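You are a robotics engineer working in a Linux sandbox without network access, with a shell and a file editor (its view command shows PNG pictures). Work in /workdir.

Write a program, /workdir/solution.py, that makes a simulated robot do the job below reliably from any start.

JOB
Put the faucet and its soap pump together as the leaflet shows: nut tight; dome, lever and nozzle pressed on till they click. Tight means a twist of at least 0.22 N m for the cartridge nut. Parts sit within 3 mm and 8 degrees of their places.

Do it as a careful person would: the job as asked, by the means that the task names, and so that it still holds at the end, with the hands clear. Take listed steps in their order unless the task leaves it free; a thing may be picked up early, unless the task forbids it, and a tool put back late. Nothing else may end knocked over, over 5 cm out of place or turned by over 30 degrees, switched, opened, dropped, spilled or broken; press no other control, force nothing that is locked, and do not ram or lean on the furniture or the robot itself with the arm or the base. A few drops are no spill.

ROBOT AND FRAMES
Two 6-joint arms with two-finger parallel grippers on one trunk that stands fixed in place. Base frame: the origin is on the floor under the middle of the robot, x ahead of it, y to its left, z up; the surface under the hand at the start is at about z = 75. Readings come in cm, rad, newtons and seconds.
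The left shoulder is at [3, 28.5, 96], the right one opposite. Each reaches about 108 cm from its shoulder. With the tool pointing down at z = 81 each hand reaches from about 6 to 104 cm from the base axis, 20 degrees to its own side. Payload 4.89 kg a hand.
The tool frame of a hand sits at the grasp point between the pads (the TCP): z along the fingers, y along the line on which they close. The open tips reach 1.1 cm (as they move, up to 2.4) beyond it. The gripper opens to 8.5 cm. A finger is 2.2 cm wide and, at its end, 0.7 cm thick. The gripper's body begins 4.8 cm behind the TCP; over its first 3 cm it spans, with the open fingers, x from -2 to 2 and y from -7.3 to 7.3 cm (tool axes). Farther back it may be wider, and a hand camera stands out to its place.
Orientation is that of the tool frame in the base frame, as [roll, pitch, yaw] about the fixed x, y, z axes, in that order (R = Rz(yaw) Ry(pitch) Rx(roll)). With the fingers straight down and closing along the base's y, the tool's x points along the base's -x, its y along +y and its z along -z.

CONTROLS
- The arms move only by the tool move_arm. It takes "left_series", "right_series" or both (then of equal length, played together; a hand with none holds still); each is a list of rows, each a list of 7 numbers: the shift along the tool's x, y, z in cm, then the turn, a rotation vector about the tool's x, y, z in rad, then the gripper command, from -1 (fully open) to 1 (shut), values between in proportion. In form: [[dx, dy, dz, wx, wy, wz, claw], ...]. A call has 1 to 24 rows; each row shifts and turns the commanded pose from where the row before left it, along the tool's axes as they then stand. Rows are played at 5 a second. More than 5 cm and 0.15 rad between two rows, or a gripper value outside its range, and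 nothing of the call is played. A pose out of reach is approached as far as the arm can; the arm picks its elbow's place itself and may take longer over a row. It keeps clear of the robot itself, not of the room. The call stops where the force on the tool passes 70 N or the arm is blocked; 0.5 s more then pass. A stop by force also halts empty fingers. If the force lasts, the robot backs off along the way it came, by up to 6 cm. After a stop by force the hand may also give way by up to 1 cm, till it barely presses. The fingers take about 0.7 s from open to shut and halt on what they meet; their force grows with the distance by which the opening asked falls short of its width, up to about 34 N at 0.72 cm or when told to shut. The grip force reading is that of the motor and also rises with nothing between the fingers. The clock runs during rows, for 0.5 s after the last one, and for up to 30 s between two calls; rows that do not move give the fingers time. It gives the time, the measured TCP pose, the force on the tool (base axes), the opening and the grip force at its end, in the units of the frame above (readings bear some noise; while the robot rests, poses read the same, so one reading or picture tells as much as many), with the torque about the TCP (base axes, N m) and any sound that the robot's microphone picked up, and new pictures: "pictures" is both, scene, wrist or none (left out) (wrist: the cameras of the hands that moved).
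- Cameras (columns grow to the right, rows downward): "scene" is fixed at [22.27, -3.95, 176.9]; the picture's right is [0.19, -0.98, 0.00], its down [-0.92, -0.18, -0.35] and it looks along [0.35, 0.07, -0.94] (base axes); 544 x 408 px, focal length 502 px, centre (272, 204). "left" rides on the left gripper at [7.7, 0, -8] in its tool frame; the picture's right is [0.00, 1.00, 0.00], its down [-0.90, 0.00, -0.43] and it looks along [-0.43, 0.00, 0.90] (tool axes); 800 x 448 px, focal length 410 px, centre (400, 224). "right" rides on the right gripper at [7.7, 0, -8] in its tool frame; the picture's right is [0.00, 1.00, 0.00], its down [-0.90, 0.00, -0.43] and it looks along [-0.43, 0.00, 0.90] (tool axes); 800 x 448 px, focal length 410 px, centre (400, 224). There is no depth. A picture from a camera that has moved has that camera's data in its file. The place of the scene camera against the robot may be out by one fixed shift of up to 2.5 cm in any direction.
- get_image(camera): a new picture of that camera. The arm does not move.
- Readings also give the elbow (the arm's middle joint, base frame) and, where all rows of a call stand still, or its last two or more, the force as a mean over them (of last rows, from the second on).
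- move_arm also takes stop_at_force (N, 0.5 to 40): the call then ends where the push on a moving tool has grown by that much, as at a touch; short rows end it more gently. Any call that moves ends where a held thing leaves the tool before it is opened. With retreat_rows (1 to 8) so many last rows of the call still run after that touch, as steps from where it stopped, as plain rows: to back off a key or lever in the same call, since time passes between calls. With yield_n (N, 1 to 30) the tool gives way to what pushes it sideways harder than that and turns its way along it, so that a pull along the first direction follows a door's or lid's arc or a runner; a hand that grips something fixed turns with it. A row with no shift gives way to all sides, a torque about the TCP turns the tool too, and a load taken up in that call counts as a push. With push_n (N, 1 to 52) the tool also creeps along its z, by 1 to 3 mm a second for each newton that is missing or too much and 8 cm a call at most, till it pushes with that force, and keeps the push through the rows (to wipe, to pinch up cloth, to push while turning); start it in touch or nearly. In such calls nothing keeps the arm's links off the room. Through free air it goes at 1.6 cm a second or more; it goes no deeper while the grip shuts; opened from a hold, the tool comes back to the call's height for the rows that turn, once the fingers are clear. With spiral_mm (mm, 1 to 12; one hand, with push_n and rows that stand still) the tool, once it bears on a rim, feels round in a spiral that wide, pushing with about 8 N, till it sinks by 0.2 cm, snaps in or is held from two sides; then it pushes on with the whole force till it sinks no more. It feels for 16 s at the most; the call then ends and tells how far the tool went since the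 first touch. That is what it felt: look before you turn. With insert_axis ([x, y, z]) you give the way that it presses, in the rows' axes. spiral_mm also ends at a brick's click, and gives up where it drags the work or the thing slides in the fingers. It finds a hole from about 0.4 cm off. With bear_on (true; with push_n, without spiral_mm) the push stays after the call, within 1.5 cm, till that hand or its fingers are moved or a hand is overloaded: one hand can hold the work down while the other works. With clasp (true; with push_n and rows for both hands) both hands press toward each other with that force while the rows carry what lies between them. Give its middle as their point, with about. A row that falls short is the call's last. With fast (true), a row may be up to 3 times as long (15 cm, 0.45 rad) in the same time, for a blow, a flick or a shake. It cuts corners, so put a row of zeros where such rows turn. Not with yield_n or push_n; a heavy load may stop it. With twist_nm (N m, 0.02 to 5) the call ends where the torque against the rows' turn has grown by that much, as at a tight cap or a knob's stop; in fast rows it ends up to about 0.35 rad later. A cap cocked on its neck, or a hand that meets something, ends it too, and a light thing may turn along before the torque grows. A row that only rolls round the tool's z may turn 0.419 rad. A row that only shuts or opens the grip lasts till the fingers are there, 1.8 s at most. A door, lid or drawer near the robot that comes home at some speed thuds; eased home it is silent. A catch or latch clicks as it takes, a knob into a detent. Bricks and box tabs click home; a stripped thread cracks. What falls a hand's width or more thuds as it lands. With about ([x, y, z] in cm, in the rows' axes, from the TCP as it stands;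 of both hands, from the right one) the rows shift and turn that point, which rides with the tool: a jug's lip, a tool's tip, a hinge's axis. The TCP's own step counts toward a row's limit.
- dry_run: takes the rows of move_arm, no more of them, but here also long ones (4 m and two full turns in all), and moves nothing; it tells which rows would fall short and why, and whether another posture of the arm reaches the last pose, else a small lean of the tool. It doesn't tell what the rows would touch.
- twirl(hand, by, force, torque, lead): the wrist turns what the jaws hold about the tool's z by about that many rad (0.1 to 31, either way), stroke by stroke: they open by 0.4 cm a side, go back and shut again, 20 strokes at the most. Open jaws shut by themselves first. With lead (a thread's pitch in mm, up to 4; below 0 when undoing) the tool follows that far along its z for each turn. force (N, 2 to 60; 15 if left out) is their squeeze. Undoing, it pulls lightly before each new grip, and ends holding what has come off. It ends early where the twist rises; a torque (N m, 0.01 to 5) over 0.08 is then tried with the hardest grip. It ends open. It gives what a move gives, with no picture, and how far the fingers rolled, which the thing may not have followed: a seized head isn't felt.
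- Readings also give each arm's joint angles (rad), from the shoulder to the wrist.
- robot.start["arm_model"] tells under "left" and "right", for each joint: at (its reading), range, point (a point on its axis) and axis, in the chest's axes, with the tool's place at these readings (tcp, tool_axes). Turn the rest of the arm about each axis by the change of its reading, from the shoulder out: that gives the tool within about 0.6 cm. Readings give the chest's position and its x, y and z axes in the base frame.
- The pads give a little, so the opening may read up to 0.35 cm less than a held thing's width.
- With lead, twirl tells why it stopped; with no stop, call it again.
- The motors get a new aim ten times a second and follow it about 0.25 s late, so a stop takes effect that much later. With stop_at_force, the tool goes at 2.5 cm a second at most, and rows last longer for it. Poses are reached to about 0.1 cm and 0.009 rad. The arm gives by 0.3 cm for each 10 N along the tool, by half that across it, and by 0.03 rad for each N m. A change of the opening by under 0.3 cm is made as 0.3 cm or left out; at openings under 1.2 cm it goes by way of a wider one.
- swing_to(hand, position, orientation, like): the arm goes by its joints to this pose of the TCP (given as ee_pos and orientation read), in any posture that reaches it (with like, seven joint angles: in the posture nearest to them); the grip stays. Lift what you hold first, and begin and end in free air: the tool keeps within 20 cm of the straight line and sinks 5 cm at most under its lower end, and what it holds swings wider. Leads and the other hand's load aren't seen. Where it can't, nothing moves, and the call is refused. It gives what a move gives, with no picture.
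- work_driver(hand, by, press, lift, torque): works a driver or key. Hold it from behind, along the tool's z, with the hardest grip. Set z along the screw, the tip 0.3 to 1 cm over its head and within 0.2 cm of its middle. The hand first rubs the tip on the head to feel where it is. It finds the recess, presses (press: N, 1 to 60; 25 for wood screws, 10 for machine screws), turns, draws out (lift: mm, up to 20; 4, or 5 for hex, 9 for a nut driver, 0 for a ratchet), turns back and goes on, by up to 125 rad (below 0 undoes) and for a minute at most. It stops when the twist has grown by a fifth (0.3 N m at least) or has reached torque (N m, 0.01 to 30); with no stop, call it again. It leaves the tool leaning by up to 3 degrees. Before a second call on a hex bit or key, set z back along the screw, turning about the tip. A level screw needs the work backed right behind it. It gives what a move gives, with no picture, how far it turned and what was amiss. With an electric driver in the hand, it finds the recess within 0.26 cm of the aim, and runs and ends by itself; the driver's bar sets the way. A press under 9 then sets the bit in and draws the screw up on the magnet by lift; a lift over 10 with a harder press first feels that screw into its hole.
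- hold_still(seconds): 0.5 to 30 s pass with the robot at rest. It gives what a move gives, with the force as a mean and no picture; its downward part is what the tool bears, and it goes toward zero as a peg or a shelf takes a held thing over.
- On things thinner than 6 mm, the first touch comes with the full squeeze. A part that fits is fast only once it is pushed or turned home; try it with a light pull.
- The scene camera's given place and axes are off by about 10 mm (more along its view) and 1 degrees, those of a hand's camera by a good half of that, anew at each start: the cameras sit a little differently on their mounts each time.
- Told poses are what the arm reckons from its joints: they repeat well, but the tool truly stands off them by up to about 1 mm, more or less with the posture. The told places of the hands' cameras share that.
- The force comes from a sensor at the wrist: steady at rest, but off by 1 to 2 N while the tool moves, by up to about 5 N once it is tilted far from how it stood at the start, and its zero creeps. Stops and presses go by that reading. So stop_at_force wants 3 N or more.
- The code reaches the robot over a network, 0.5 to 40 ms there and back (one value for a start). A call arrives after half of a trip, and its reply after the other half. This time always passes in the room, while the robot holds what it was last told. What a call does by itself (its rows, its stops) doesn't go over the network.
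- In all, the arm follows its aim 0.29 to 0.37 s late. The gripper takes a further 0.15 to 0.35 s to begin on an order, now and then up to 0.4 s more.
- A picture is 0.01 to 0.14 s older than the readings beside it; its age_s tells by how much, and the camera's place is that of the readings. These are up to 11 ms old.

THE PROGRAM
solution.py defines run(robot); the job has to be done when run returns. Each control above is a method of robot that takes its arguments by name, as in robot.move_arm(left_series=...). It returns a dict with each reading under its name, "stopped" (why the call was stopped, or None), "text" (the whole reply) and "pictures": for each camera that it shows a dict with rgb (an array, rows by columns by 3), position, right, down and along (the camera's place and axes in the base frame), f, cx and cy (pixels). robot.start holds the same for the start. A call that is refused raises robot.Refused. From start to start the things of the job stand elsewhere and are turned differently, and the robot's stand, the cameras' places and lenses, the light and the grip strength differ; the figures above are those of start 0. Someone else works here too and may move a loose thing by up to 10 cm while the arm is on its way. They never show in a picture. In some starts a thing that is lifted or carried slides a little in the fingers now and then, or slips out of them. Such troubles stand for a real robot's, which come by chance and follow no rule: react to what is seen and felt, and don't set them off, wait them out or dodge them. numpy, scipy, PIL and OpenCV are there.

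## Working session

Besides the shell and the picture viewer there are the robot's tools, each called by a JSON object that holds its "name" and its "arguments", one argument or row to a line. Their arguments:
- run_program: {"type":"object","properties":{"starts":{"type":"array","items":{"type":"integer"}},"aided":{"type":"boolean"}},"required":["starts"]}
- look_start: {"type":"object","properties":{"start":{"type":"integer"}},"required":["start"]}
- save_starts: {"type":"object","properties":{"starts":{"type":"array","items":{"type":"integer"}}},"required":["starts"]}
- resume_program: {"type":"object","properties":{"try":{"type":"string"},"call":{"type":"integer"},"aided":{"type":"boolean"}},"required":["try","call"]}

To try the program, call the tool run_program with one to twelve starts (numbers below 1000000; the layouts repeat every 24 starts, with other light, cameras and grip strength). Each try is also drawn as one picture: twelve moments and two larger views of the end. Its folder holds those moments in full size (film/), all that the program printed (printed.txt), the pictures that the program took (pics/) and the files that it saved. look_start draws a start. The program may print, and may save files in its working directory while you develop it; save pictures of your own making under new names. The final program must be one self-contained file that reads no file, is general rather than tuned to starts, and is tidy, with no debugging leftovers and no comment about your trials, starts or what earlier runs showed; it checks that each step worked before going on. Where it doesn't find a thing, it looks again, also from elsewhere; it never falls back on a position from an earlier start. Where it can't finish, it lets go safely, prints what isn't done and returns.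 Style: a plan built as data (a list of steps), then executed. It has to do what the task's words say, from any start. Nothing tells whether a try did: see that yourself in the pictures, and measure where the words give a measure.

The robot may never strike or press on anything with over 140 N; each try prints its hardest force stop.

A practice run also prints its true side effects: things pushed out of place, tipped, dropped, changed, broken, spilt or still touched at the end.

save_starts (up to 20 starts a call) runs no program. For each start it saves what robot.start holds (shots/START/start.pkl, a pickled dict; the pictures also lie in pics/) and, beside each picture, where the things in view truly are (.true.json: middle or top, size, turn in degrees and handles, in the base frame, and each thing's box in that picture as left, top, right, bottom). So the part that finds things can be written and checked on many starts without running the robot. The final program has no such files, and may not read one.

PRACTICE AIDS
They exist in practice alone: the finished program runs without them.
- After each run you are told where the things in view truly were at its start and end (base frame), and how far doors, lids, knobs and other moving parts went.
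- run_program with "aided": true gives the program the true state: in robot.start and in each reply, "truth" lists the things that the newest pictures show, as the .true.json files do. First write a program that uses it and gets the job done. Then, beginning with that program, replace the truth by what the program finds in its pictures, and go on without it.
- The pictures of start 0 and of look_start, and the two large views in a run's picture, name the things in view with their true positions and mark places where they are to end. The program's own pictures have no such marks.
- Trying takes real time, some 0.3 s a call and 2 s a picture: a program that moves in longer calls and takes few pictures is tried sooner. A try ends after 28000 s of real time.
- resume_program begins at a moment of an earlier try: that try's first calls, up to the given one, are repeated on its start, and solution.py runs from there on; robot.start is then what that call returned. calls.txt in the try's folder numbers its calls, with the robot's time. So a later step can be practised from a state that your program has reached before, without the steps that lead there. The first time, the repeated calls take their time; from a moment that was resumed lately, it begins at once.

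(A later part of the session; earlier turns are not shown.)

{"name": "run_program", "arguments": {
  "starts": [22,2,0,7],
  "aided": true
}}

```text
start 22: the program ran to its end; ended at 229 s after 87 calls; force stops 0; side effects: none; picture: runs/012_start22/film.png
truly, at the start (base frame, cm): bearing ring middle [46.7, -17.1, 75.4], turned -138.0 degrees; bearing ring middle [41.1, -25.6, 75.4], turned -100.0 degrees; swivel spout middle [63.5, 5.0, 76.9], turned 36.0 degrees; faucet cartridge middle [70.0, -16.0, 78.2], turned 102.0 degrees; soap pump middle [70.3, -7.9, 77.9], turned -53.0 degrees; cartridge nut middle [51.6, -31.2, 75.9], turned -17.0 degrees; dome cover middle [64.1, -25.6, 76.3], turned -155.0 degrees; faucet lever middle [38.4, -46.3, 76.9], turned -6.0 degrees; pump nozzle middle [41.5, 7.2, 76.2], turned -1.0 degrees; pump block middle [62.0, 20.5, 76.0], turned -90.0 degrees; spout rest middle [56.0, 10.6, 77.5], turned -90.0 degrees; kick board clip middle [58.8, -50.5, 75.7], turned -90.0 degrees; oak kick board middle [53.0, -59.9, 80.4], turned -180.0 degrees; kick board clip middle [45.8, -50.5, 75.7], turned -90.0 degrees; board rest middle [53.0, -59.2, 76.3], turned 180.0 degrees
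truly, at the end (base frame, cm): bearing ring middle [46.7, -17.1, 75.4], turned -138.0 degrees; bearing ring middle [56.5, -6.6, 83.2], turned -71.0 degrees; swivel spout middle [63.6, 4.3, 77.3], turned -77.0 degrees; faucet cartridge middle [70.0, -16.0, 78.2], turned 102.0 degrees; soap pump middle [70.3, -7.9, 77.9], turned -53.0 degrees; cartridge nut middle [51.6, -31.2, 75.9], turned -17.0 degrees; dome cover middle [64.1, -25.6, 76.3], turned -155.0 degrees; faucet lever middle [38.4, -46.3, 76.9], turned -6.0 degrees; pump nozzle middle [41.5, 7.2, 76.2], turned -1.0 degrees; spout rest middle [56.0, 10.6, 77.5], turned -90.0 degrees; pump block middle [62.0, 20.5, 76.0], turned -90.0 degrees; faucet leaflet middle [85.3, -11.6, 88.3], turned -89.0 degrees; oak kick board middle [53.0, -59.9, 80.4], turned -180.0 degrees; kick board clip middle [45.8, -50.5, 75.7], turned -90.0 degrees; kick board clip middle [58.8, -50.5, 75.7], turned -90.0 degrees; board rest middle [53.0, -59.2, 76.3], turned 180.0 degrees
<run_path>.Trouble: the left arm did not get through: stopped in row 3 (left hand): the held thing left the tool; the commanded pose is now the measur

start 2: the program ran to its end; ended at 82 s after 40 calls; force stops 0; side effects: none; picture: runs/012_start2/film.png
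truly, at the start (base frame, cm): bearing ring middle [82.4, 7.3, 75.4], turned 26.0 degrees; bearing ring middle [93.3, 24.4, 75.4], turned -3.0 degrees; swivel spout middle [86.9, 5.4, 77.9], turned 139.0 degrees; faucet cartridge middle [77.6, 29.6, 78.2], turned 85.0 degrees; soap pump middle [65.7, 0.2, 77.9], turned -133.0 degrees; cartridge nut middle [85.5, 28.8, 75.9], turned 57.0 degrees; dome cover middle [63.7, 23.5, 76.3], turned -22.0 degrees; faucet lever middle [73.8, 38.4, 76.9], turned 108.0 degrees; pump nozzle middle [80.4, -21.0, 76.2], turned 160.0 degrees; faucet leaflet middle [45.2, 0.0, 88.3], turned 91.0 degrees; pump block middle [68.0, -20.5, 76.0], turned 90.0 degrees
truly, at the end (base frame, cm): bearing ring middle [82.4, 7.3, 75.4], turned 26.0 degrees; bearing ring middle [93.3, 24.4, 75.4], turned -3.0 degrees; swivel spout middle [86.9, 5.4, 77.9], turned 139.0 degrees; faucet cartridge middle [77.6, 29.6, 78.2], turned 85.0 degrees; soap pump middle [65.7, 0.2, 77.9], turned -133.0 degrees; cartridge nut middle [85.5, 28.8, 75.9], turned 57.0 degrees; dome cover middle [63.7, 23.5, 76.3], turned -22.0 degrees; faucet lever middle [73.8, 38.4, 76.9], turned 108.0 degrees; pump nozzle middle [80.4, -21.0, 76.2], turned 160.0 degrees; kick board clip middle [71.2, 50.5, 75.7], turned 90.0 degrees; oak kick board middle [77.0, 59.9, 80.4], turned 0.0 degrees; plinth leaflet middle [46.1, 80.5, 88.3], turned 90.0 degrees
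<run_path>.Trouble: no clear way for the right arm

start 0: the program ran to its end; ended at 551 s after 198 calls; force stops 1, the hardest at 70 N; side effects: none; picture: runs/012_start0/film.png
truly, at the start (base frame, cm): bearing ring middle [49.0, -3.9, 75.4], turned -63.0 degrees; bearing ring middle [51.8, -35.0, 75.4], turned -160.0 degrees; swivel spout middle [67.5, 8.0, 78.3], turned -107.0 degrees; faucet cartridge middle [82.8, -29.0, 78.2], turned 67.0 degrees; soap pump middle [48.2, 22.6, 77.9], turned 20.0 degrees; cartridge nut middle [58.3, -7.4, 75.9], turned -45.0 degrees; dome cover middle [60.1, -20.3, 76.3], turned -117.0 degrees; faucet lever middle [74.2, -35.7, 76.9], turned -142.0 degrees; pump nozzle middle [51.8, 3.9, 76.2], turned 97.0 degrees; spout rest middle [65.7, 11.9, 77.5], turned -87.0 degrees; pump block middle [72.0, 25.5, 76.0], turned -90.0 degrees; kick board clip middle [55.8, -45.5, 75.7], turned -90.0 degrees; oak kick board middle [63.0, -54.9, 80.4], turned -180.0 degrees; kick board clip middle [68.8, -45.5, 75.7], turned -90.0 degrees
truly, at the end (base frame, cm): bearing ring middle [66.5, -1.5, 83.2], turned -60.0 degrees; bearing ring middle [66.5, -1.4, 88.7], turned 145.0 degrees; swivel spout middle [59.1, -1.6, 87.6], turned -89.0 degrees; faucet cartridge middle [82.8, -29.0, 78.2], turned 67.0 degrees; soap pump middle [48.2, 22.6, 77.9], turned 20.0 degrees; cartridge nut middle [50.5, -12.6, 75.9], turned -45.0 degrees; dome cover middle [60.1, -20.3, 76.3], turned -117.0 degrees; faucet lever middle [74.2, -35.7, 76.9], turned -142.0 degrees; pump nozzle middle [51.8, 3.9, 76.2], turned 97.0 degrees; spout rest middle [65.6, 11.9, 77.5], turned -87.0 degrees; faucet leaflet middle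 [92.9, 0.1, 88.3], turned -97.0 degrees; pump block middle [72.0, 25.5, 76.0], turned -90.0 degrees
<run_path>.Trouble: the bearing ring does not sit right

start 7: the program ran to its end; ended at 623 s after 293 calls; force stops 0; side effects: none; picture: runs/012_start7/film.png
truly, at the start (base frame, cm): bearing ring middle [62.0, -2.1, 75.4], turned 142.0 degrees; bearing ring middle [64.1, -25.0, 75.4], turned -138.0 degrees; swivel spout middle [63.0, 1.0, 77.9], turned 7.0 degrees; faucet cartridge middle [54.7, -21.2, 78.2], turned 11.0 degrees; soap pump middle [66.6, 32.9, 77.9], turned -111.0 degrees; cartridge nut middle [79.2, -16.5, 75.9], turned -73.0 degrees; dome cover middle [83.3, 5.8, 76.3], turned 121.0 degrees; faucet lever middle [89.2, -28.4, 76.9], turned -35.0 degrees; pump nozzle middle [53.0, 15.4, 76.2], turned -12.0 degrees; kick board clip middle [60.8, -40.5, 75.7], turned -90.0 degrees
truly, at the end (base frame, cm): bearing ring middle [70.0, -5.7, 83.2], turned 59.0 degrees; bearing ring middle [71.5, 3.5, 83.2], turned -111.0 degrees; swivel spout middle [64.1, 3.6, 87.6], turned -91.0 degrees; faucet cartridge middle [54.7, -21.2, 78.2], turned 11.0 degrees; soap pump middle [66.6, 32.9, 77.9], turned -111.0 degrees; cartridge nut middle [79.2, -16.5, 75.9], turned -73.0 degrees; dome cover middle [83.3, 5.8, 76.3], turned 121.0 degrees; faucet lever middle [89.2, -28.4, 76.9], turned -35.0 degrees; pump nozzle middle [53.0, 15.4, 76.2], turned -12.0 degrees; oak kick board middle [68.0, -49.9, 80.4], turned -180.0 degrees; kick board clip middle [60.8, -40.5, 75.7], turned -90.0 degrees; board rest middle [68.0, -49.2, 76.3], turned 180.0 degrees; spout rest middle [71.0, 20.5, 77.5], turned -90.0 degrees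; faucet leaflet middle [99.5, 2.2, 88.3], turned -87.0 degrees; kick board clip middle [73.8, -40.5, 75.7], turned -90.0 degrees
<run_path>.Trouble: the bearing ring was not found
```

```bash
cd /workdir; ls; ls dev runs; wc -l dev/*.py; cat build.sh
```

```text
__pycache__
build.sh
dev
pics
runs
shots
solution.py
start0
tmp
dev:
ba.py
collect.py
lib0.py
m1.py
m2.py
m3.py
m4.py
meas.py
mont.py
p1_geom.py
p2_models.py
p3_vision.py
p4_arm.py
p5_bench.py
p6_planner.py
p7_fitter.py
p8_plan.py
rec.py
show.py
stub.py
t1.py
t10.py
t11.py
t2.py
t3.py
t4.py
t5.py
t6.py
t7.py
t8.py
t9.py
tri.py
util.py

runs:
002_start1
004_start1
005_start1
006_start1
007_start2
008_start2
009_start0
009_start1
009_start11
009_start15
009_start17
009_start2
009_start20
009_start22
009_start3
009_start4
009_start7
009_start9
010_start15
011_start15
011_start22
012_start0
012_start2
012_start22
012_start7
    39 dev/ba.py
    29 dev/collect.py
    42 dev/lib0.py
     9 dev/m1.py
    16 dev/m2.py
    21 dev/m3.py
    16 dev/m4.py
    57 dev/meas.py
     6 dev/mont.py
   207 dev/p1_geom.py
   108 dev/p2_models.py
   303 dev/p3_vision.py
   150 dev/p4_arm.py
   148 dev/p5_bench.py
   171 dev/p6_planner.py
   371 dev/p7_fitter.py
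    37 dev/p8_plan.py
    55 dev/rec.py
    20 dev/show.py
     3 dev/stub.py
    14 dev/t1.py
    15 dev/t10.py
    12 dev/t11.py
    19 dev/t2.py
    10 dev/t3.py
    18 dev/t4.py
    11 dev/t5.py
    34 dev/t6.py
     8 dev/t7.py
    21 dev/t8.py
    17 dev/t9.py
    26 dev/tri.py
    79 dev/util.py
  2092 total
#!/bin/sh
# dev build: ./build.sh ; final build: ./build.sh final
cd /workdir; if [ "$1" = final ]; then cat dev/p[0-9]_*.py > solution.py; else cat dev/p[0-9]_*.py dev/rec.py > solution.py; fi; python -m py_compile solution.py
```

```bash
cd /workdir/dev; cat p1_geom.py p2_models.py
```

```text
"""Assembles the kitchen faucet and its soap pump as the leaflet shows.

Lengths are in cm, angles in rad; a pose is a 4 x 4 matrix in the base frame. Parts are found and
measured by matching the edges of simple solid models against pictures of the hand cameras.
"""
import copy
import functools
import itertools
from dataclasses import dataclass, field
from typing import Callable

import cv2
import numpy as np
from scipy import ndimage
from scipy.spatial import cKDTree
from scipy.spatial.transform import Rotation

# ------------------------------------------------------------------------------------ geometry

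X, Y, Z = np.eye(3)
TABLE = 75.0


def shift(x=0.0, y=0.0, z=0.0):
    pose = np.eye(4)
    pose[:3, 3] = x, y, z
    return pose


def turn(axis, angle=1.0):
    pose = np.eye(4)
    pose[:3, :3] = cv2.Rodrigues(np.asarray(axis, float) * angle)[0]
    return pose


def inverse(pose):
    out = np.eye(4)
    out[:3, :3] = pose[:3, :3].T
    out[:3, 3] = -pose[:3, :3].T @ pose[:3, 3]
    return out


def carry(pose, points):
    return np.asarray(points, float) @ pose[:3, :3].T + pose[:3, 3]


def rotvec(pose):
    return Rotation.from_matrix(pose[:3, :3]).as_rotvec()


def from_twist(twist):
    return shift(*twist[:3]) @ turn(twist[3:])


def to_twist(pose):
    return np.r_[pose[:3, 3], rotvec(pose)]


def norm(vectors):
    return np.sqrt(np.sum(np.square(vectors), axis=-1))


def wrap(angle):
    return (angle + np.pi) % (2 * np.pi) - np.pi


def heading(vector):
    return np.arctan2(vector[1], vector[0])


def lean(pose):
    """The angle between a pose's z axis and the vertical."""
    return np.arccos(np.clip(pose[2, 2], -1, 1))


def turn_onto(start, end):
    """The shortest turn that takes one direction onto another."""
    axis = np.cross(start, end)
    if norm(axis) < 1e-9:
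        return np.eye(4) if np.dot(start, end) > 0 else turn(X if abs(start[0]) < 0.9 else Y, np.pi)
    return turn(axis / norm(axis), np.arctan2(norm(axis), np.dot(start, end)))


def line_samples(a, b, step):
    count = max(1, int(norm(b - a) / step + 0.5))
    share = (np.arange(count)[:, None] + 0.5) / count
    return a + share * (b - a), np.tile((b - a) / norm(b - a), (count, 1))


def circle_samples(radius, z, step):
    count = max(8, int(2 * np.pi * radius / step))
    angle = np.arange(count) * 2 * np.pi / count
    cos, sin = np.cos(angle), np.sin(angle)
    return np.c_[radius * cos, radius * sin, np.full(count, z)], np.c_[-sin, cos, np.zeros(count)]


class Round:
    """A cylinder, cone or tube about the z axis of its frame; rims names the ends that show an edge."""

    def __init__(self, low, high, radius, top_radius=None, bore=0.0, frame=None, rims="lh", tint=None):
        self.low, self.high, self.radius, self.bore = low, high, radius, bore
        self.top_radius = radius if top_radius is None else top_radius
        self.slope = (self.top_radius - radius) / (high - low)
        self.frame = np.eye(4) if frame is None else frame
        self.unframe = inverse(self.frame)
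        self.rims, self.tint = rims, tint

    def distance(self, points):
        p = carry(self.unframe, points)
        r, z = np.hypot(p[..., 0], p[..., 1]), p[..., 2]
        side = (r - self.radius - self.slope * (np.clip(z, self.low, self.high) - self.low)) / np.hypot(1, self.slope)
        if self.bore:
            side = np.maximum(side, self.bore - r)
        end = np.maximum(self.low - z, z - self.high)
        return np.where((side > 0) & (end > 0), np.hypot(side, end), np.maximum(side, end))

    def edges(self, eye, step):
        """Runs of (points, directions) that may show as edges from the eye."""
        runs = []
        for end, z, radius in (("l", self.low, self.radius), ("h", self.high, self.top_radius)):
            if end in self.rims:
                runs += [circle_samples(r, z, step) for r in (radius, self.bore) if r]
        ex, ey, ez = carry(self.unframe, eye)
        cosine = (self.radius + self.slope * (ez - self.low)) / max(np.hypot(ex, ey), 1e-9)
        if abs(cosine) < 1:
            for angle in np.arctan2(ey, ex) + np.array([1, -1]) * np.arccos(cosine):
                out = np.array([np.cos(angle), np.sin(angle), 0])
                runs.append(line_samples(out * self.radius + Z * self.low, out * self.top_radius + Z * self.high, step))
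        return [(carry(self.frame, p), d @ self.frame[:3, :3].T) for p, d in runs]

    def skin(self, step):
        levels = np.linspace(self.low, self.high, 2 + int((self.high - self.low) / step))
        rings = [circle_samples(self.radius + self.slope * (z - self.low), z, step)[0] for z in levels]
        return carry(self.frame, np.vstack(rings))


class Block:
    """A box with the given spans along the axes of its frame."""

    def __init__(self, xs, ys, zs, frame=None, tint=None):
        self.spans = np.array([xs, ys, zs], float)
        self.middle, self.half = self.spans.mean(1), abs(self.spans[:, 1] - self.spans[:, 0]) / 2
        self.frame = np.eye(4) if frame is None else frame
        self.unframe = inverse(self.frame)
        self.tint = tint

    def distance(self, points):
        q = abs(carry(self.unframe, points) - self.middle) - self.half
        most = np.maximum(np.maximum(q[..., 0], q[..., 1]), q[..., 2])
        return np.where(most > 0, norm(np.maximum(q, 0)), most)

    def edges(self, eye, step):
        runs = []
        for axis, signs in itertools.product(range(3), itertools.product((-1, 1), repeat=2)):
            a, b = (self.middle + self.half * np.insert(signs, axis, end) for end in (-1, 1))
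            runs.append(line_samples(a, b, step))
        return [(carry(self.frame, p), d @ self.frame[:3, :3].T) for p, d in runs]

    def skin(self, step):
        ticks = [np.linspace(a, b, 2 + int(abs(b - a) / step)) for a, b in self.spans]
        grid = np.stack(np.meshgrid(*ticks), -1).reshape(-1, 3)
        return carry(self.frame, grid[(abs(grid - self.middle) > self.half - 1e-6).any(1)])


def pipe(path, radius, tint=None):
    """Round pieces along a bent path."""
    path = np.array(path, float)
    return [Round(0, norm(b - a), radius, frame=shift(*a) @ turn_onto(Z, (b - a) / norm(b - a)),
                  rims="h" if i == len(path) - 2 else "", tint=tint)
            for i, (a, b) in enumerate(zip(path, path[1:]))]


class Shape:
    """A rigid thing made of solids, in its own frame."""

    def __init__(self, solids, marks=(), step=0.25):
        self.solids, self.marks, self.step = list(solids), list(marks), step
        self.skin = np.vstack([solid.skin(max(0.4, step)) for solid in self.solids])
        self.middle = (self.skin.min(0) + self.skin.max(0)) / 2
        self.reach = norm(self.skin - self.middle).max()

    def distance(self, points):
        return np.min([solid.distance(points) for solid in self.solids], axis=0)

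    def hides(self, points, eye):
        """Which points lie behind the shape for the eye (all in the shape's frame)."""
        rays = eye - points
        rays /= norm(rays)[:, None]
        nearest = np.sum((self.middle - points) * rays, axis=1)
        spare = self.reach ** 2 - np.sum((points + nearest[:, None] * rays - self.middle) ** 2, axis=1)
        chord = np.sqrt(np.maximum(spare, 0))
        travel, end = np.maximum(nearest - chord, 0.1), np.minimum(nearest + chord, norm(eye - points))
        hidden = np.zeros(len(points), bool)
        live = np.flatnonzero(travel < end)
        while len(live):
            gap = self.distance(points[live] + travel[live, None] * rays[live])
            hidden[live[gap < -0.015]] = True
            travel[live] += np.maximum(gap, 0.15 + 0.1 * np.minimum(travel[live], 2))
            live = live[(gap >= -0.015) & (travel[live] < end[live])]
        return hidden

    def edges(self, eye, step=None):
        """Points and directions of the edges that the eye sees."""
        runs = [run for solid in self.solids + self.marks for run in solid.edges(eye, step or self.step)]
        points, directions = (np.vstack(column) for column in zip(*runs))
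        seen = ~self.hides(points, eye)
        return points[seen], directions[seen]


# -------------------------------------------------------------------------------------- models
# Each part has its origin under the middle of its round body, z up as assembled and x to the front.

BRASS, BLUE, PLAIN, WOOD, BENCH = range(5)
DECK_TOP = TABLE + 7.0
PUMP_SEAT = 11.0
FULL_OPENING = 8.53


def disc(radius, z, x=0.0, y=0.0):
    return Round(z - 0.01, z, radius, frame=shift(x, y), rims="h")


DECK = Shape([Block((-5.42, 5.42), (-6.45, 14.87), (-2.55, 0), tint=PLAIN),
              Round(0, 0.58, 2.89, tint=PLAIN),
              Round(0.58, 4.6, 1.95, rims="", tint=BRASS),
              Round(4.6, 8.2, 1.95, bore=1.6, rims="h", tint=BRASS),
              Round(0, 1.18, 1.98, bore=1.0, frame=shift(y=PUMP_SEAT), tint=PLAIN)], step=0.35)
DECK_FEET = Shape([Block((-5, 5), (-6.0, -3.9), (-7, -2.5)), Block((-5, 5), (12.4, 14.5), (-7, -2.5)),
                   Block((-1, 1), (-8.1, -6.0), (-7, -6.6)), Block((-1, 1), (14.5, 16.6), (-7, -6.6))], step=1.0)
RING = Shape([Round(0, 0.8, 2.57, bore=2.07, tint=PLAIN)])
SPOUT_PATH = [(2.2, 0, 1.72), (14.3, 0, 6.8), (15.2, 0, 6.85), (15.8, 0, 6.3), (16.0, 0, 5.3), (16.0, 0, 3.6)]
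SPOUT = Shape([Round(0, 4.5, 2.57, bore=2.1, tint=PLAIN)] + pipe(SPOUT_PATH, 0.97, PLAIN), step=0.3)
CARTRIDGE = Shape([Round(0, 3.6, 1.47, tint=BLUE), Round(3.6, 4.95, 1.1, tint=BLUE),
                   Block((-0.48, 0.48), (-0.48, 0.48), (4.95, 6.48), tint=BRASS),
                   Block((1.3, 1.83), (-0.27, 0.27), (0.8, 3.1), tint=PLAIN)], step=0.15)
NUT = Shape([Round(0, 1.45, 2.42, bore=2.05, rims="l", tint=BRASS),
             Round(1.45, 1.8, 2.42, bore=1.15, rims="h", tint=BRASS)])
DOME = Shape([Round(0, 1.83, 2.84, bore=2.5, tint=PLAIN), Round(1.83, 2.35, 2.84, 2.6, bore=2.0, rims="", tint=PLAIN),
              Round(2.35, 2.7, 2.6, 1.95, bore=1.17, rims="", tint=PLAIN)], marks=[disc(1.17, 2.7)])
LEVER = Shape([Round(0, 1.55, 1.87, tint=PLAIN), Round(1.55, 2.37, 1.9, rims="h", tint=PLAIN),
               Round(2.37, 2.7, 1.9, 1.6, rims="h", tint=PLAIN),
               Block((1.5, 8.15), (-0.65, 0.65), (-0.25, 0.15), frame=shift(z=2.05) @ turn(Y, -0.21), tint=PLAIN)],
              marks=[disc(0.25, 2.7, 0.6, 0.4), disc(0.25, 2.7, 0.6, -0.4)], step=0.2)
PUMP = Shape([Round(0, 3.0, 0.7, tint=PLAIN), Round(3.0, 4.36, 1.3, tint=PLAIN), Round(4.36, 5.84, 0.45, tint=PLAIN)],
             step=0.15)
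NOZZLE = Shape([Round(0, 1.4, 1.23, tint=PLAIN), Round(1.4, 2.25, 1.27, rims="", tint=PLAIN),
                Round(2.25, 2.4, 1.27, 1.11, rims="h", tint=PLAIN)]
               + pipe([(1.1, 0, 1.85), (5.05, 0, 1.85), (5.6, 0, 1.25)], 0.26, PLAIN), step=0.15)
SPOUT_REST = Shape([Block((-11, 11), (-4, 4), (0, 1.2), tint=WOOD),
                    Round(1.2, 3.2, 1.87, frame=shift(-7.05), tint=WOOD),
                    Block((7.6, 10.15), (-1.38, 1.38), (1.2, 4.9), tint=WOOD)], step=0.5)
PUMP_BLOCK = Shape([Block((-2.5, 2.5), (-2.5, 2.5), (0, 2), tint=WOOD)], marks=[disc(0.85, 2.01)], step=0.35)
LEAFLET = Shape([Block((-0.4, 0), (-21, 21), (0, 30.4), frame=turn(Y, -0.52), tint=PLAIN)], step=1.0)
LEAFLET_FOOT = Shape([Block((-0.4, 0), (-21, 21), (0, 6), frame=turn(Y, -0.52), tint=PLAIN)], step=1.0)
LEAFLET_STAND = Shape([Block((-3.5, 0), (-21, 21), (0, 30.4), frame=turn(Y, -0.52)),
                       Block((-19.3, -6.5), (-21, 21), (0, 11)), Block((-18, -12.5), (-21, 21), (11, 22))], step=1.5)


def tip_reach(opening):
    """How far the fingertips stand beyond the TCP."""
    return np.sqrt(5.75 ** 2 - (opening / 2 - 0.55) ** 2) - 3.3


def finger_solids(opening):
    inner, tip = opening / 2, tip_reach(opening)
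    return [Block((-half, half), (side * inner, side * (inner + thick)), (tip - back, tip - front))
            for side in (-1, 1)
            for half, thick, back, front in ((1.1, 0.75, 3.8, 0), (0.8, 1.45, 4, 0.9), (1.5, 2.7, 6.2, 3.8))]


@functools.lru_cache(maxsize=None)
def hand_skin(opening):
    """Points on the outside of the gripper, its camera and its mount, in the tool frame."""
    span = max(6.4, opening / 2 + 3)
    body = [Block((-2, 2), (-span, span), (-9.7, -4.8)), Round(-19, -9.5, 3.9),
            Block((-4.9, -2), (-1.7, 1.7), (-11.5, -7.6)), Block((4, 9.4), (-2.2, 2.2), (-12, -7.3))]
    return np.vstack([solid.skin(0.75) for solid in finger_solids(opening)] + [solid.skin(1.6) for solid in body])


@dataclass(frozen=True, eq=False)
class Grip:
    """A round stretch of a part, along the z axis of the frame, that the pads may close on."""
    frame: np.ndarray
    width: float
    reach: float            # how far the fingertips go beyond the frame's origin
    pitches: tuple = (0, 0.26, -0.26, 0.52, -0.52, 0.79, -0.79)
    penalty: float = 0.0


@dataclass(frozen=True, eq=False)
class Kind:
    """A kind of loose thing: the ways it may lie on the bench, and whether it has a front."""
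    name: str
    shape: Shape
    keyed: bool = False
    grips: tuple = ()
    rests: tuple = (shift(z=TABLE),)
    slack: tuple = (0.5, 0.5, 0.08, 0.01, 0.01, 0.2)


SPOUT_RESTS = (*(shift(z=TABLE + z) @ turn(Y, dip) for dip, z in ((0, 1.2), (0.18, 0.45), (0.26, 0.66), (0.33, 2.0))),
               *(shift(z=TABLE + 2.5) @ turn(Y, 0.085) @ turn(X, roll) for roll in (np.pi / 2, -np.pi / 2)))
spout_rest = Kind("spout rest", SPOUT_REST, keyed=True)
pump_block = Kind("pump block", PUMP_BLOCK, keyed=True)
spout = Kind("spout", SPOUT, True, (Grip(shift(z=2.9), 5.1, 1.6),
                                    Grip(shift(6, 0, 3.32) @ turn(Y, 1.173), 1.95, 0.9, (-1.17, -1.37, -1.57), 4.0)),
             SPOUT_RESTS, (0.7, 0.7, 0.5, 0.1, 0.1, 0.1))
nut = Kind("cartridge nut", NUT, False, (Grip(shift(z=0.9), 4.8, 0.6),))
cartridge = Kind("cartridge", CARTRIDGE, True, (Grip(shift(z=4.3), 2.2, 0.45),))
ring = Kind("bearing ring", RING, False, (Grip(shift(z=0.4), 5.1, 0.26), Grip(shift(z=0.55), 5.1, 0.1, penalty=1.0)))
dome = Kind("dome", DOME, False, (Grip(shift(z=1.1), 5.65, 0.7),))
lever = Kind("lever", LEVER, True, (Grip(shift(z=1.3), 3.75, 0.8),))
pump = Kind("soap pump", PUMP, False, (Grip(shift(z=3.7), 2.6, 0.45),))
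nozzle = Kind("nozzle", NOZZLE, True, (Grip(shift(z=1.2), 2.5, 0.8),))
LOOSE = (spout_rest, pump_block, spout, nut, cartridge, ring, ring, dome, lever, pump, nozzle)
```

```bash
cd /workdir/dev; cat p3_vision.py p4_arm.py
```

```text
# -------------------------------------------------------------------------------------- vision

BINS = 8
CELL = 0.3
LEVEL = 0.4


@dataclass(eq=False)
class Thing:
    """A shape at a pose, with how well the pictures bear it out (0 to 1)."""
    shape: Shape
    pose: np.ndarray
    score: float = 0.0

    @property
    def middle(self):
        return carry(self.pose, self.shape.middle)

    @property
    def skin(self):
        return carry(self.pose, self.shape.skin)

    def hides(self, points, eye):
        back = inverse(self.pose)
        return self.shape.hides(carry(back, points), carry(back, eye))

    def distance(self, points):
        return self.shape.distance(carry(inverse(self.pose), points))


@dataclass
class Camera:
    """How a hand camera truly sits against its told place."""
    correction: np.ndarray = field(default_factory=lambda: np.eye(4))


def ramp(values, zero, one):
    return np.clip((values - zero) / (one - zero), 0, 1)


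def edge_strength(tensor, nx, ny):
    """The gradient along a normal, less what runs across it."""
    along = tensor[..., 0] * nx * nx + 2 * tensor[..., 1] * nx * ny + tensor[..., 2] * ny * ny
    return np.sqrt(np.maximum(3 * along - 2 * (tensor[..., 0] + tensor[..., 2]), 0))


def saturate(strength):
    return strength ** 2 / (strength ** 2 + 49)


class View:
    """One picture of a hand camera, turned into edge and tint evidence."""

    def __init__(self, picture, camera, tool, opening):
        self.camera, self.tool = camera, tool
        self.told = shift(*picture["position"])
        self.told[:3, :3] = Rotation.from_matrix(np.c_[picture["right"], picture["down"], picture["along"]]).as_matrix()
        self.focal, self.centre = picture["f"], np.array([picture["cx"], picture["cy"]]) - 0.5
        self.fingers = Thing(Shape(finger_solids(opening), step=2.0), tool)
        rgb = cv2.GaussianBlur(np.asarray(picture["rgb"], np.float32), (0, 0), 0.8)
        self.size = np.array(rgb.shape[1::-1])
        layers = np.dstack([rgb, 2 * rgb[..., 1] - rgb[..., 0] - rgb[..., 2]])
        gx, gy = (cv2.Sobel(layers, -1, dx, 1 - dx, scale=1 / 8) for dx in (1, 0))
        gain = 220 / (cv2.GaussianBlur(rgb[..., 1], (0, 0), 6) + 60)
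        self.tensor = np.dstack([(a * b).sum(2) * gain ** 2 for a, b in ((gx, gx), (gx, gy), (gy, gy))])
        red, green, blue = np.log(rgb + 8).transpose(2, 0, 1)
        greenness, warmth = green - (red + blue) / 2, red - blue
        bench = ramp(greenness, 0.04, 0.08) * ramp(abs(warmth), 0.45, 0.3)
        warmth = warmth - (np.median(warmth[bench > 0.9]) if np.any(bench > 0.9) else 0)
        plain = (1 - bench) * ramp(abs(warmth), 0.35, 0.2)
        glare = ramp(rgb[..., 1], 240, 252)
        tints = {BRASS: np.maximum(ramp(warmth, 0.45, 0.8), 0.7 * glare), BLUE: ramp(warmth, -0.25, -0.55),
                 PLAIN: np.maximum(plain, 0.7 * glare), BENCH: np.maximum(bench, 0.6 * glare),
                 WOOD: np.maximum(ramp(warmth, 0.12, 0.25) * ramp(warmth, 1.1, 0.8), 0.6 * glare)}
        self.tints = np.dstack([(255 * tints[tint]).astype(np.uint8) for tint in sorted(tints)])

    @property
    def pose(self):
        return self.told @ self.camera.correction

    @property
    def eye(self):
        return self.pose[:3, 3]

    def project(self, points):
        local = carry(inverse(self.pose), points)
        return local[..., :2] / np.maximum(local[..., 2:], 0.5) * self.focal + self.centre

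    def holds(self, pixels, margin=2):
        return np.all((pixels > margin) & (pixels < self.size - 1 - margin), axis=-1)

    def shows(self, points, screens=()):
        """Which points lie in the picture, behind neither the fingers nor a screen."""
        seen = self.holds(self.project(points))
        for screen in (self.fingers, *screens):
            if seen.any():
                seen[seen] = ~screen.hides(points[seen], self.eye)
        return seen

    def tint_at(self, points, tints):
        pixels = np.rint(self.project(points)).astype(int)
        return self.tints[pixels[:, 1], pixels[:, 0], tints] / 255

    def outline(self, thing, screens=()):
        """The thing's edge samples that show here, in its own frame."""
        points, directions = thing.shape.edges(carry(inverse(thing.pose), self.eye))
        seen = self.shows(carry(thing.pose, points), screens)
        return points[seen], directions[seen]

    def match(self, points, directions, width):
        """For edge samples: their picture normals, the offsets of the edges near them, and trust in those."""
        pixels = self.project(points)
        along = self.project(points + 0.01 * directions) - pixels
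        normals = np.c_[-along[:, 1], along[:, 0]] / (norm(along)[:, None] + 1e-12)
        steps = np.arange(-int(2.5 * width + 2), int(2.5 * width + 2) + 0.1, 0.5 if width < 3 else 1.0)
        probes = (pixels[:, None] + steps[:, None] * normals[:, None]).astype(np.float32)
        strength = edge_strength(cv2.remap(self.tensor, probes, None, cv2.INTER_CUBIC), normals[:, :1], normals[:, 1:])
        before, here, after = strength[:, :-2], strength[:, 1:-1], strength[:, 2:]
        peak = (here > before) & (here >= after)
        fraction = np.where(peak, 0.5 * (before - after) / np.minimum(before - 2 * here + after, -1e-6), 0)
        offsets = steps[1:-1] + fraction * (steps[1] - steps[0])
        weights = peak * saturate(here) * np.exp(-0.5 * (offsets / width) ** 2)
        total = weights.sum(1)
        return normals, (weights * offsets).sum(1) / (total + 1e-9), np.minimum(total, 1)

    def open_area(self, screens, height):
        """A picture mask of where points at this height are not covered by the fingers or a screen."""
        mask = np.full(self.size[::-1], 255, np.uint8)
        for screen in (self.fingers, *screens):
            for solid in screen.shape.solids:
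                points = carry(screen.pose, solid.skin(2.0))
                points = points[(points[:, 2] > height + 0.3) & (carry(inverse(self.pose), points)[:, 2] > 0.5)]
                if len(points) > 2:
                    cv2.fillConvexPoly(mask, cv2.convexHull(self.project(points).astype(np.int32)), 0)
        return cv2.erode(mask, np.ones((5, 5), np.uint8))

    def level_edges(self):
        """For each direction bin, how near each pixel is to a level edge that runs that way."""
        pose = self.pose
        spot = pose[:3, 3] + pose[:3, 2] * (pose[2, 3] - TABLE) / max(-pose[2, 2], 0.3)
        size = 2 * max(1, round(0.1 * self.focal / norm(spot - pose[:3, 3]))) + 1
        maps = []
        for angle in np.arange(BINS) * np.pi / BINS:
            dx, dy = self.project(spot + turn(Z, angle)[:3, 0]) - self.project(spot)
            strength = edge_strength(self.tensor, *np.float32([-dy, dx] / np.hypot(dx, dy)))
            maps.append(cv2.dilate((255 * saturate(0.7 * strength)).astype(np.uint8), np.ones((size, size), np.uint8)))
        return np.dstack(maps)


def fit(thing, views, slack, widths, screens=(), axes=None, camera=None):
    """The thing moved till its edges lie on those in the views.

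    slack is how far it may shift along and turn about the axes (of the base, by default); widths are
    the search ranges in pixels, one for each round. A given camera is calibrated along the way.
    """
    pivot = shift(*thing.middle) if axes is None else axes
    stiffness = 1 / np.r_[slack, [1.0] * 3, [0.02] * 3] ** 2
    twist, moved = np.zeros(6), thing
    for round_, width in enumerate(widths):
        if round_ % 3 == 0:
            outlines = [view.outline(moved, screens) for view in views]
        state = np.r_[twist, np.zeros(6) if camera is None else to_twist(camera.correction)]
        hessian, pull = np.diag(stiffness), -stiffness * state
        for view, (points, directions) in zip(views, outlines):
            if len(points) == 0:
                continue
            points = carry(moved.pose, points)
            normals, offsets, trust = view.match(points, directions @ moved.pose[:3, :3].T, width)
            local = carry(inverse(view.pose), points)
            slope = np.c_[normals, -np.sum(normals * local[:, :2], axis=1) / local[:, 2]] * view.focal / local[:, 2:]
            slope_at_pivot = slope @ view.pose[:3, :3].T @ pivot[:3, :3]
            jacobian = np.c_[slope_at_pivot, np.cross(carry(inverse(pivot), points) - twist[:3], slope_at_pivot),
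                             np.c_[slope, np.cross(local, slope)] * -float(view.camera is camera)]
            weighted = jacobian.T * (trust / (trust + 0.3) / (3 * max(width, 1)) ** 2)
            hessian, pull = hessian + weighted @ jacobian, pull + weighted @ offsets
        step = np.linalg.solve(hessian, pull)
        twist = np.r_[twist[:3] + step[:3], rotvec(turn(step[3:6]) @ turn(twist[3:]))]
        moved = Thing(thing.shape, pivot @ from_twist(twist) @ inverse(pivot) @ thing.pose)
        if camera is not None:
            camera.correction = camera.correction @ from_twist(step[6:])
    moved.score = support(moved, views, screens)
    return moved


def support(thing, views, screens=()):
    """How well the views show the thing's edges and tints at its pose, from 0 to 1."""
    edges, tints = [], []
    for view in views:
        points, directions = view.outline(thing, screens)
        if len(points):
            width = max(1.0, 0.06 * view.focal / norm(thing.middle - view.eye))
            edges.append(view.match(carry(thing.pose, points), directions @ thing.pose[:3, :3].T, width)[2])
        points, kinds = top_face(thing)
        seen = view.shows(points, (thing, *screens))
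        tints.append(view.tint_at(points[seen], kinds[seen]))
    if sum(map(len, edges)) < 20 or sum(map(len, tints)) < 3:
        return 0.0
    return np.concatenate(edges).mean() * (0.4 + 0.6 * np.concatenate(tints).mean())


def top_face(thing):
    """Points well inside what shows of a thing from straight above, with their tints."""
    skin = thing.skin
    low, high = skin.min(0), skin.max(0)
    step = np.clip(np.sqrt(np.prod((high - low)[:2])) / 14, 0.2, 1.5)
    grid = np.mgrid[low[0]:high[0]:step, low[1]:high[1]:step].reshape(2, -1).T
    points = np.c_[grid, np.full(len(grid), high[2] + 0.1)]
    live = np.arange(len(points))
    while len(live):
        drop = thing.distance(points[live])
        points[live, 2] -= np.where(drop > 0.02, np.maximum(drop, 0.06), 0)
        live = live[(drop > 0.02) & (points[live, 2] > low[2])]
    points = points[thing.distance(points - 0.18 * Z) < -0.08]
    local = carry(inverse(thing.pose), points)
    nearest = np.argmin([solid.distance(local) for solid in thing.shape.solids], axis=0)
    return points, np.array([solid.tint for solid in thing.shape.solids])[nearest]


class Atlas:
    """The views laid over each other on a grid of the table, one map for each height."""

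    def __init__(self, views, low, high, screens=(), rim=13.0):
        self.views, self.screens = views, screens
        self.rim = int(rim / CELL) + 1
        self.origin = np.asarray(low, float)[:2]
        self.cells = np.ceil((np.asarray(high)[:2] - self.origin) / CELL).astype(int) + 1
        self.evidence = [np.dstack([view.level_edges(), view.tints]) for view in views]
        self.maps = {}

    def level(self, index):
        if index not in self.maps:
            height = TABLE + index * LEVEL
            grid = np.indices(self.cells + 2 * self.rim).transpose(1, 2, 0) - self.rim
            points = np.dstack([self.origin + CELL * grid, np.full(grid.shape[:2], height)])
            total = np.zeros((*grid.shape[:2], self.evidence[0].shape[2]), np.float32)
            weights = np.zeros(grid.shape[:2], np.float32)
            for view, evidence in zip(self.views, self.evidence):
                pixels = view.project(points).astype(np.float32)
                steepness = (view.eye[2] - height) / norm(view.eye - points)
                weight = cv2.remap(view.open_area(self.screens, height), pixels, None, cv2.INTER_NEAREST) / 255
                weight = (weight * steepness ** 4).astype(np.float32)
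                total += weight[..., None] * cv2.remap(evidence, pixels, None, cv2.INTER_NEAREST)
                weights += weight
            mean = (total + 0.05 * 70) / (weights[..., None] + 0.05)
            self.maps[index] = np.ascontiguousarray(mean.transpose(2, 0, 1).astype(np.uint16))
        return self.maps[index]

    def mean(self, points, channels):
        """For each cell, the mean evidence at the points if they were laid down there."""
        total = np.zeros(self.cells, np.uint16)
        corners = np.rint(points[:, :2] / CELL).astype(int) + self.rim
        levels = np.rint((points[:, 2] - TABLE) / LEVEL).astype(int)
        for (i, j), level, channel in zip(corners, levels, channels):
            total += self.level(level)[channel, i:i + self.cells[0], j:j + self.cells[1]]
        return total.astype(np.float32) / (255 * max(len(points), 1))

    def search(self, shape, rests, yaws, count, others=()):
        """The likeliest few places of the shape, in one of its resting poses and clear of the others."""
        found = []
        for rest in rests:
            rest = shift(*-carry(rest, shape.middle)[:2]) @ rest
            points, directions = shape.edges(carry(inverse(rest), (TABLE + 300) * Z))
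            points, directions = carry(rest, points), directions @ rest[:3, :3].T
            level = np.flatnonzero(abs(directions[:, 2]) < 0.6)
            level = thin(level, 120)
            points, angles = points[level], heading(directions[level].T)
            face, kinds = (thin(column, 30) for column in top_face(Thing(shape, rest)))
            best, best_yaw = np.zeros(self.cells, np.float32), np.zeros(self.cells)
            for yaw in yaws:
                edges = self.mean(carry(turn(Z, yaw), points), np.rint((angles + yaw) * BINS / np.pi).astype(int) % BINS)
                score = edges * (0.3 + 0.7 * self.mean(carry(turn(Z, yaw), face), BINS + kinds))
                best_yaw[score > best] = yaw
                best = np.maximum(best, score)
            peaks = np.argwhere(best == cv2.dilate(best, np.ones((7, 7), np.uint8)))
            likely = (Thing(shape, shift(*(self.origin + CELL * np.array([i, j]))) @ turn(Z, best_yaw[i, j]) @ rest,
                            best[i, j]) for i, j in peaks[np.argsort(-best[tuple(peaks.T)])[:200]])
            found += itertools.islice((thing for thing in likely if not overlaps(thing, others)), count)
        return sorted(found, key=lambda thing: -thing.score)[:count]


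def gap(points, things, enough=6.0):
    """The least distance from the points to any of the things, up to enough."""
    for thing in things:
        near = points[norm(points - thing.middle) < thing.shape.reach + enough]
        if len(near):
            enough = min(enough, thing.distance(near).min())
    return enough


def overlaps(thing, others):
    skin = thin(thing.skin, 150)
    return any(np.mean(other.distance(skin) < 0.1) > 0.2 for other in others
               if norm(other.middle - thing.middle) < other.shape.reach + thing.shape.reach)


def thin(items, count):
    return items[np.linspace(0, len(items) - 1, min(count, len(items))).astype(int)]


def all_yaws(shape):
    return np.linspace(-np.pi, np.pi, int(2 * np.pi * shape.reach / 0.45), endpoint=False)


# ---------------------------------------------------------------------------------------- arms

DOWN = turn(Y, np.pi)
CAMERA_MOUNT = shift(7.7, 0, -8) @ turn(Y, -0.445)


class Trouble(Exception):
    """A step did not go as planned."""


def camera_above(target, distance, azimuth=0.0, slant=0.0):
    """The tool pose whose camera looks at the target, slanting toward the azimuth."""
    return (shift(*target) @ turn(Z, azimuth) @ turn(Y, -slant) @ shift(z=distance) @ DOWN @ inverse(CAMERA_MOUNT))


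def swing_and_spin(pose):
    """A tool's attitude as a spin about the vertical followed by a swing away from it."""
    swing = turn_onto(-Z, pose[:3, 2])
    return rotvec(swing), heading(-(inverse(swing) @ pose)[:3, 0])


def pose_gap(a, b):
    """How far two poses are apart, a turn counting as it would move a point 10 cm out."""
    return norm(to_twist(inverse(a) @ b) * [1, 1, 1, 10, 10, 10])


def claw_for(opening):
    return float(np.clip(1 - 2 * opening / FULL_OPENING, -1, 1))


class Arm:
    def __init__(self, robot, name):
        self.robot, self.name = robot, name
        self.side = 1 if name == "left" else -1
        self.camera = Camera()
        self.claw = -1.0
        self.load = None        # the held thing, in the tool frame
        self.load_width = 0.0
        self.note(robot.start)
        model = robot.start["arm_model"][name]
        chest = np.array(robot.start["chest position"])
        base, shoulder, _, elbow, wrist1, wrist2, wrist3 = np.array(model["point"]) + chest
        across = np.array(model["axis"][1])
        self.base = base
        self.offsets = [(point - base) @ across for point in (shoulder, elbow, wrist2)]
        self.upper = norm(np.cross(elbow - shoulder, across))
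        self.fore, self.wrist = norm(wrist1 - elbow), abs((wrist3 - wrist2) @ model["axis"][5])
        self.tool_length = abs((model["tcp"] + chest - wrist2) @ model["axis"][6])

    def note(self, reply):
        self.reply = reply
        self.pose = shift(*reply[f"{self.name}_ee_pos"])
        self.pose[:3, :3] = Rotation.from_euler("xyz", reply[f"{self.name}_orientation"]).as_matrix()
        self.opening = reply[f"{self.name}_grip_width"]
        self.force = np.array(reply[f"{self.name}_force"])
        return reply

    def posture(self, pose):
        """The arm's links as (from, to, radius) and its last joint's angle, or None out of easy reach."""
        tool_x, tool_z = pose[:3, 0], pose[:3, 2]
        wrist3 = pose[:3, 3] - self.tool_length * tool_z
        span = norm((wrist3 - self.base)[:2])
        if span < 22:
            return None
        bearing = heading(wrist3 - self.base) - np.arcsin(self.offsets[2] / span)
        ahead, across = turn(Z, bearing)[:3, :2].T
        outward = np.cross(tool_z, across)
        if norm(outward) < 0.35:
            return None
        outward /= norm(outward)
        wrist2 = wrist3 - self.wrist * outward
        wrist1 = wrist2 + (self.offsets[1] - self.offsets[2]) * across
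        x, z = (wrist1 - self.base) @ ahead, wrist1[2] - self.base[2]
        stretch = np.hypot(x, z)
        roll = np.arctan2(np.cross(-outward, tool_x) @ tool_z, -outward @ tool_x)
        if not 20 < stretch < self.upper + self.fore - 1.5 or x < 8 or abs(roll) > 2.95:
            return None
        rise = np.arctan2(z, x) + np.arccos((self.upper ** 2 + stretch ** 2 - self.fore ** 2) / (2 * self.upper * stretch))
        bend = self.base + self.upper * (np.cos(rise) * ahead + np.sin(rise) * Z)
        shoulder, elbow = self.offsets[0] * across, self.offsets[1] * across
        links = [(self.base + shoulder, bend + shoulder, 6.0), (bend + elbow, wrist1, 5.0),
                 (wrist1 + self.side * 2 * across, wrist2, 4.6), (wrist2 - 2 * outward, wrist3 + 2 * outward, 4.6),
                 (wrist3, wrist3 + 6 * tool_z, 4.2)]
        return links, roll

    def between(self, start, end, step=4.0):
        """Poses on a straight way to the end, turning the way round that the wrist allows."""
        (swing0, spin0), (swing1, spin1) = swing_and_spin(start), swing_and_spin(end)
        spin = wrap(spin1 - spin0)
        postures = self.posture(start), self.posture(end)
        if all(postures):
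            spin += 2 * np.pi * round((postures[0][1] - postures[1][1] - spin) / (2 * np.pi))
        count = int(max(norm(end[:3, 3] - start[:3, 3]) / step, np.hypot(spin, norm(swing1 - swing0)) / 0.11)) + 1
        return [shift(*(start[:3, 3] + t * (end[:3, 3] - start[:3, 3]))) @ turn(swing0 + t * (swing1 - swing0))
                @ turn(Z, spin0 + t * spin) @ DOWN for t in np.arange(1, count + 1) / count]

    def play(self, poses, **options):
        """Runs through the poses; returns whether it got to the last one."""
        for first in range(0, len(poses), 24):
            chunk = [self.pose, *poses[first:first + 24]]
            rows = [[*map(float, to_twist(inverse(a) @ b)), self.claw] for a, b in zip(chunk, chunk[1:])]
            self.note(self.robot.move_arm(**{f"{self.name}_series": rows}, pictures="none", **options))
            if self.load and self.opening < self.load_width - 0.7:
                self.load = None
                raise Trouble("the part slipped out of the fingers")
            if self.reply["stopped"] or not self.is_at(chunk[-1], 0.35):
                return False
        return True

    def is_at(self, pose, tolerance):
        return pose_gap(self.pose, pose) < tolerance

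    def way(self, *waypoints, step=4.0, start=None):
        corners = [self.pose if start is None else start, *waypoints]
        return [pose for a, b in zip(corners, corners[1:]) for pose in self.between(a, b, step)]

    def follow(self, *waypoints, step=4.0):
        poses = self.way(*waypoints, step=step)
        for _ in range(5):
            if self.play(poses + poses[-1:]):
                return
            if self.reply["stopped"]:
                break
            nearest = np.argmin([pose_gap(self.pose, pose) for pose in poses])
            poses = self.way(poses[nearest], step=step) + poses[nearest + 1:]
        raise Trouble(f"the {self.name} arm did not get through: {self.reply['stopped'] or 'it fell short'}")

    def feel(self, goal, force=5.0):
        """Moves slowly toward the goal; returns how far short of it a touch ended the move."""
        for _ in range(3):
            poses = self.way(goal, step=0.45)
            if self.play(poses + poses[-1:], stop_at_force=force) or self.reply["stopped"]:
                break
        return norm(goal[:3, 3] - self.pose[:3, 3]) if self.reply["stopped"] else 0.0

    def press(self, force, spiral=None):
        """Pushes straight down, feeling round for the opening if asked; returns the sounds heard."""
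        options = {"spiral_mm": spiral} if spiral else {}
        self.play([self.pose] * 12, push_n=force, insert_axis=list(map(float, -self.pose[2, :3])), **options)
        return str(self.reply.get("heard", ""))

    def set_opening(self, opening):
        self.claw = claw_for(opening)
        self.play([self.pose])

    def look(self):
        picture = self.robot.get_image(camera=self.name)["pictures"][self.name]
        return View(picture, self.camera, self.pose, self.opening)
```

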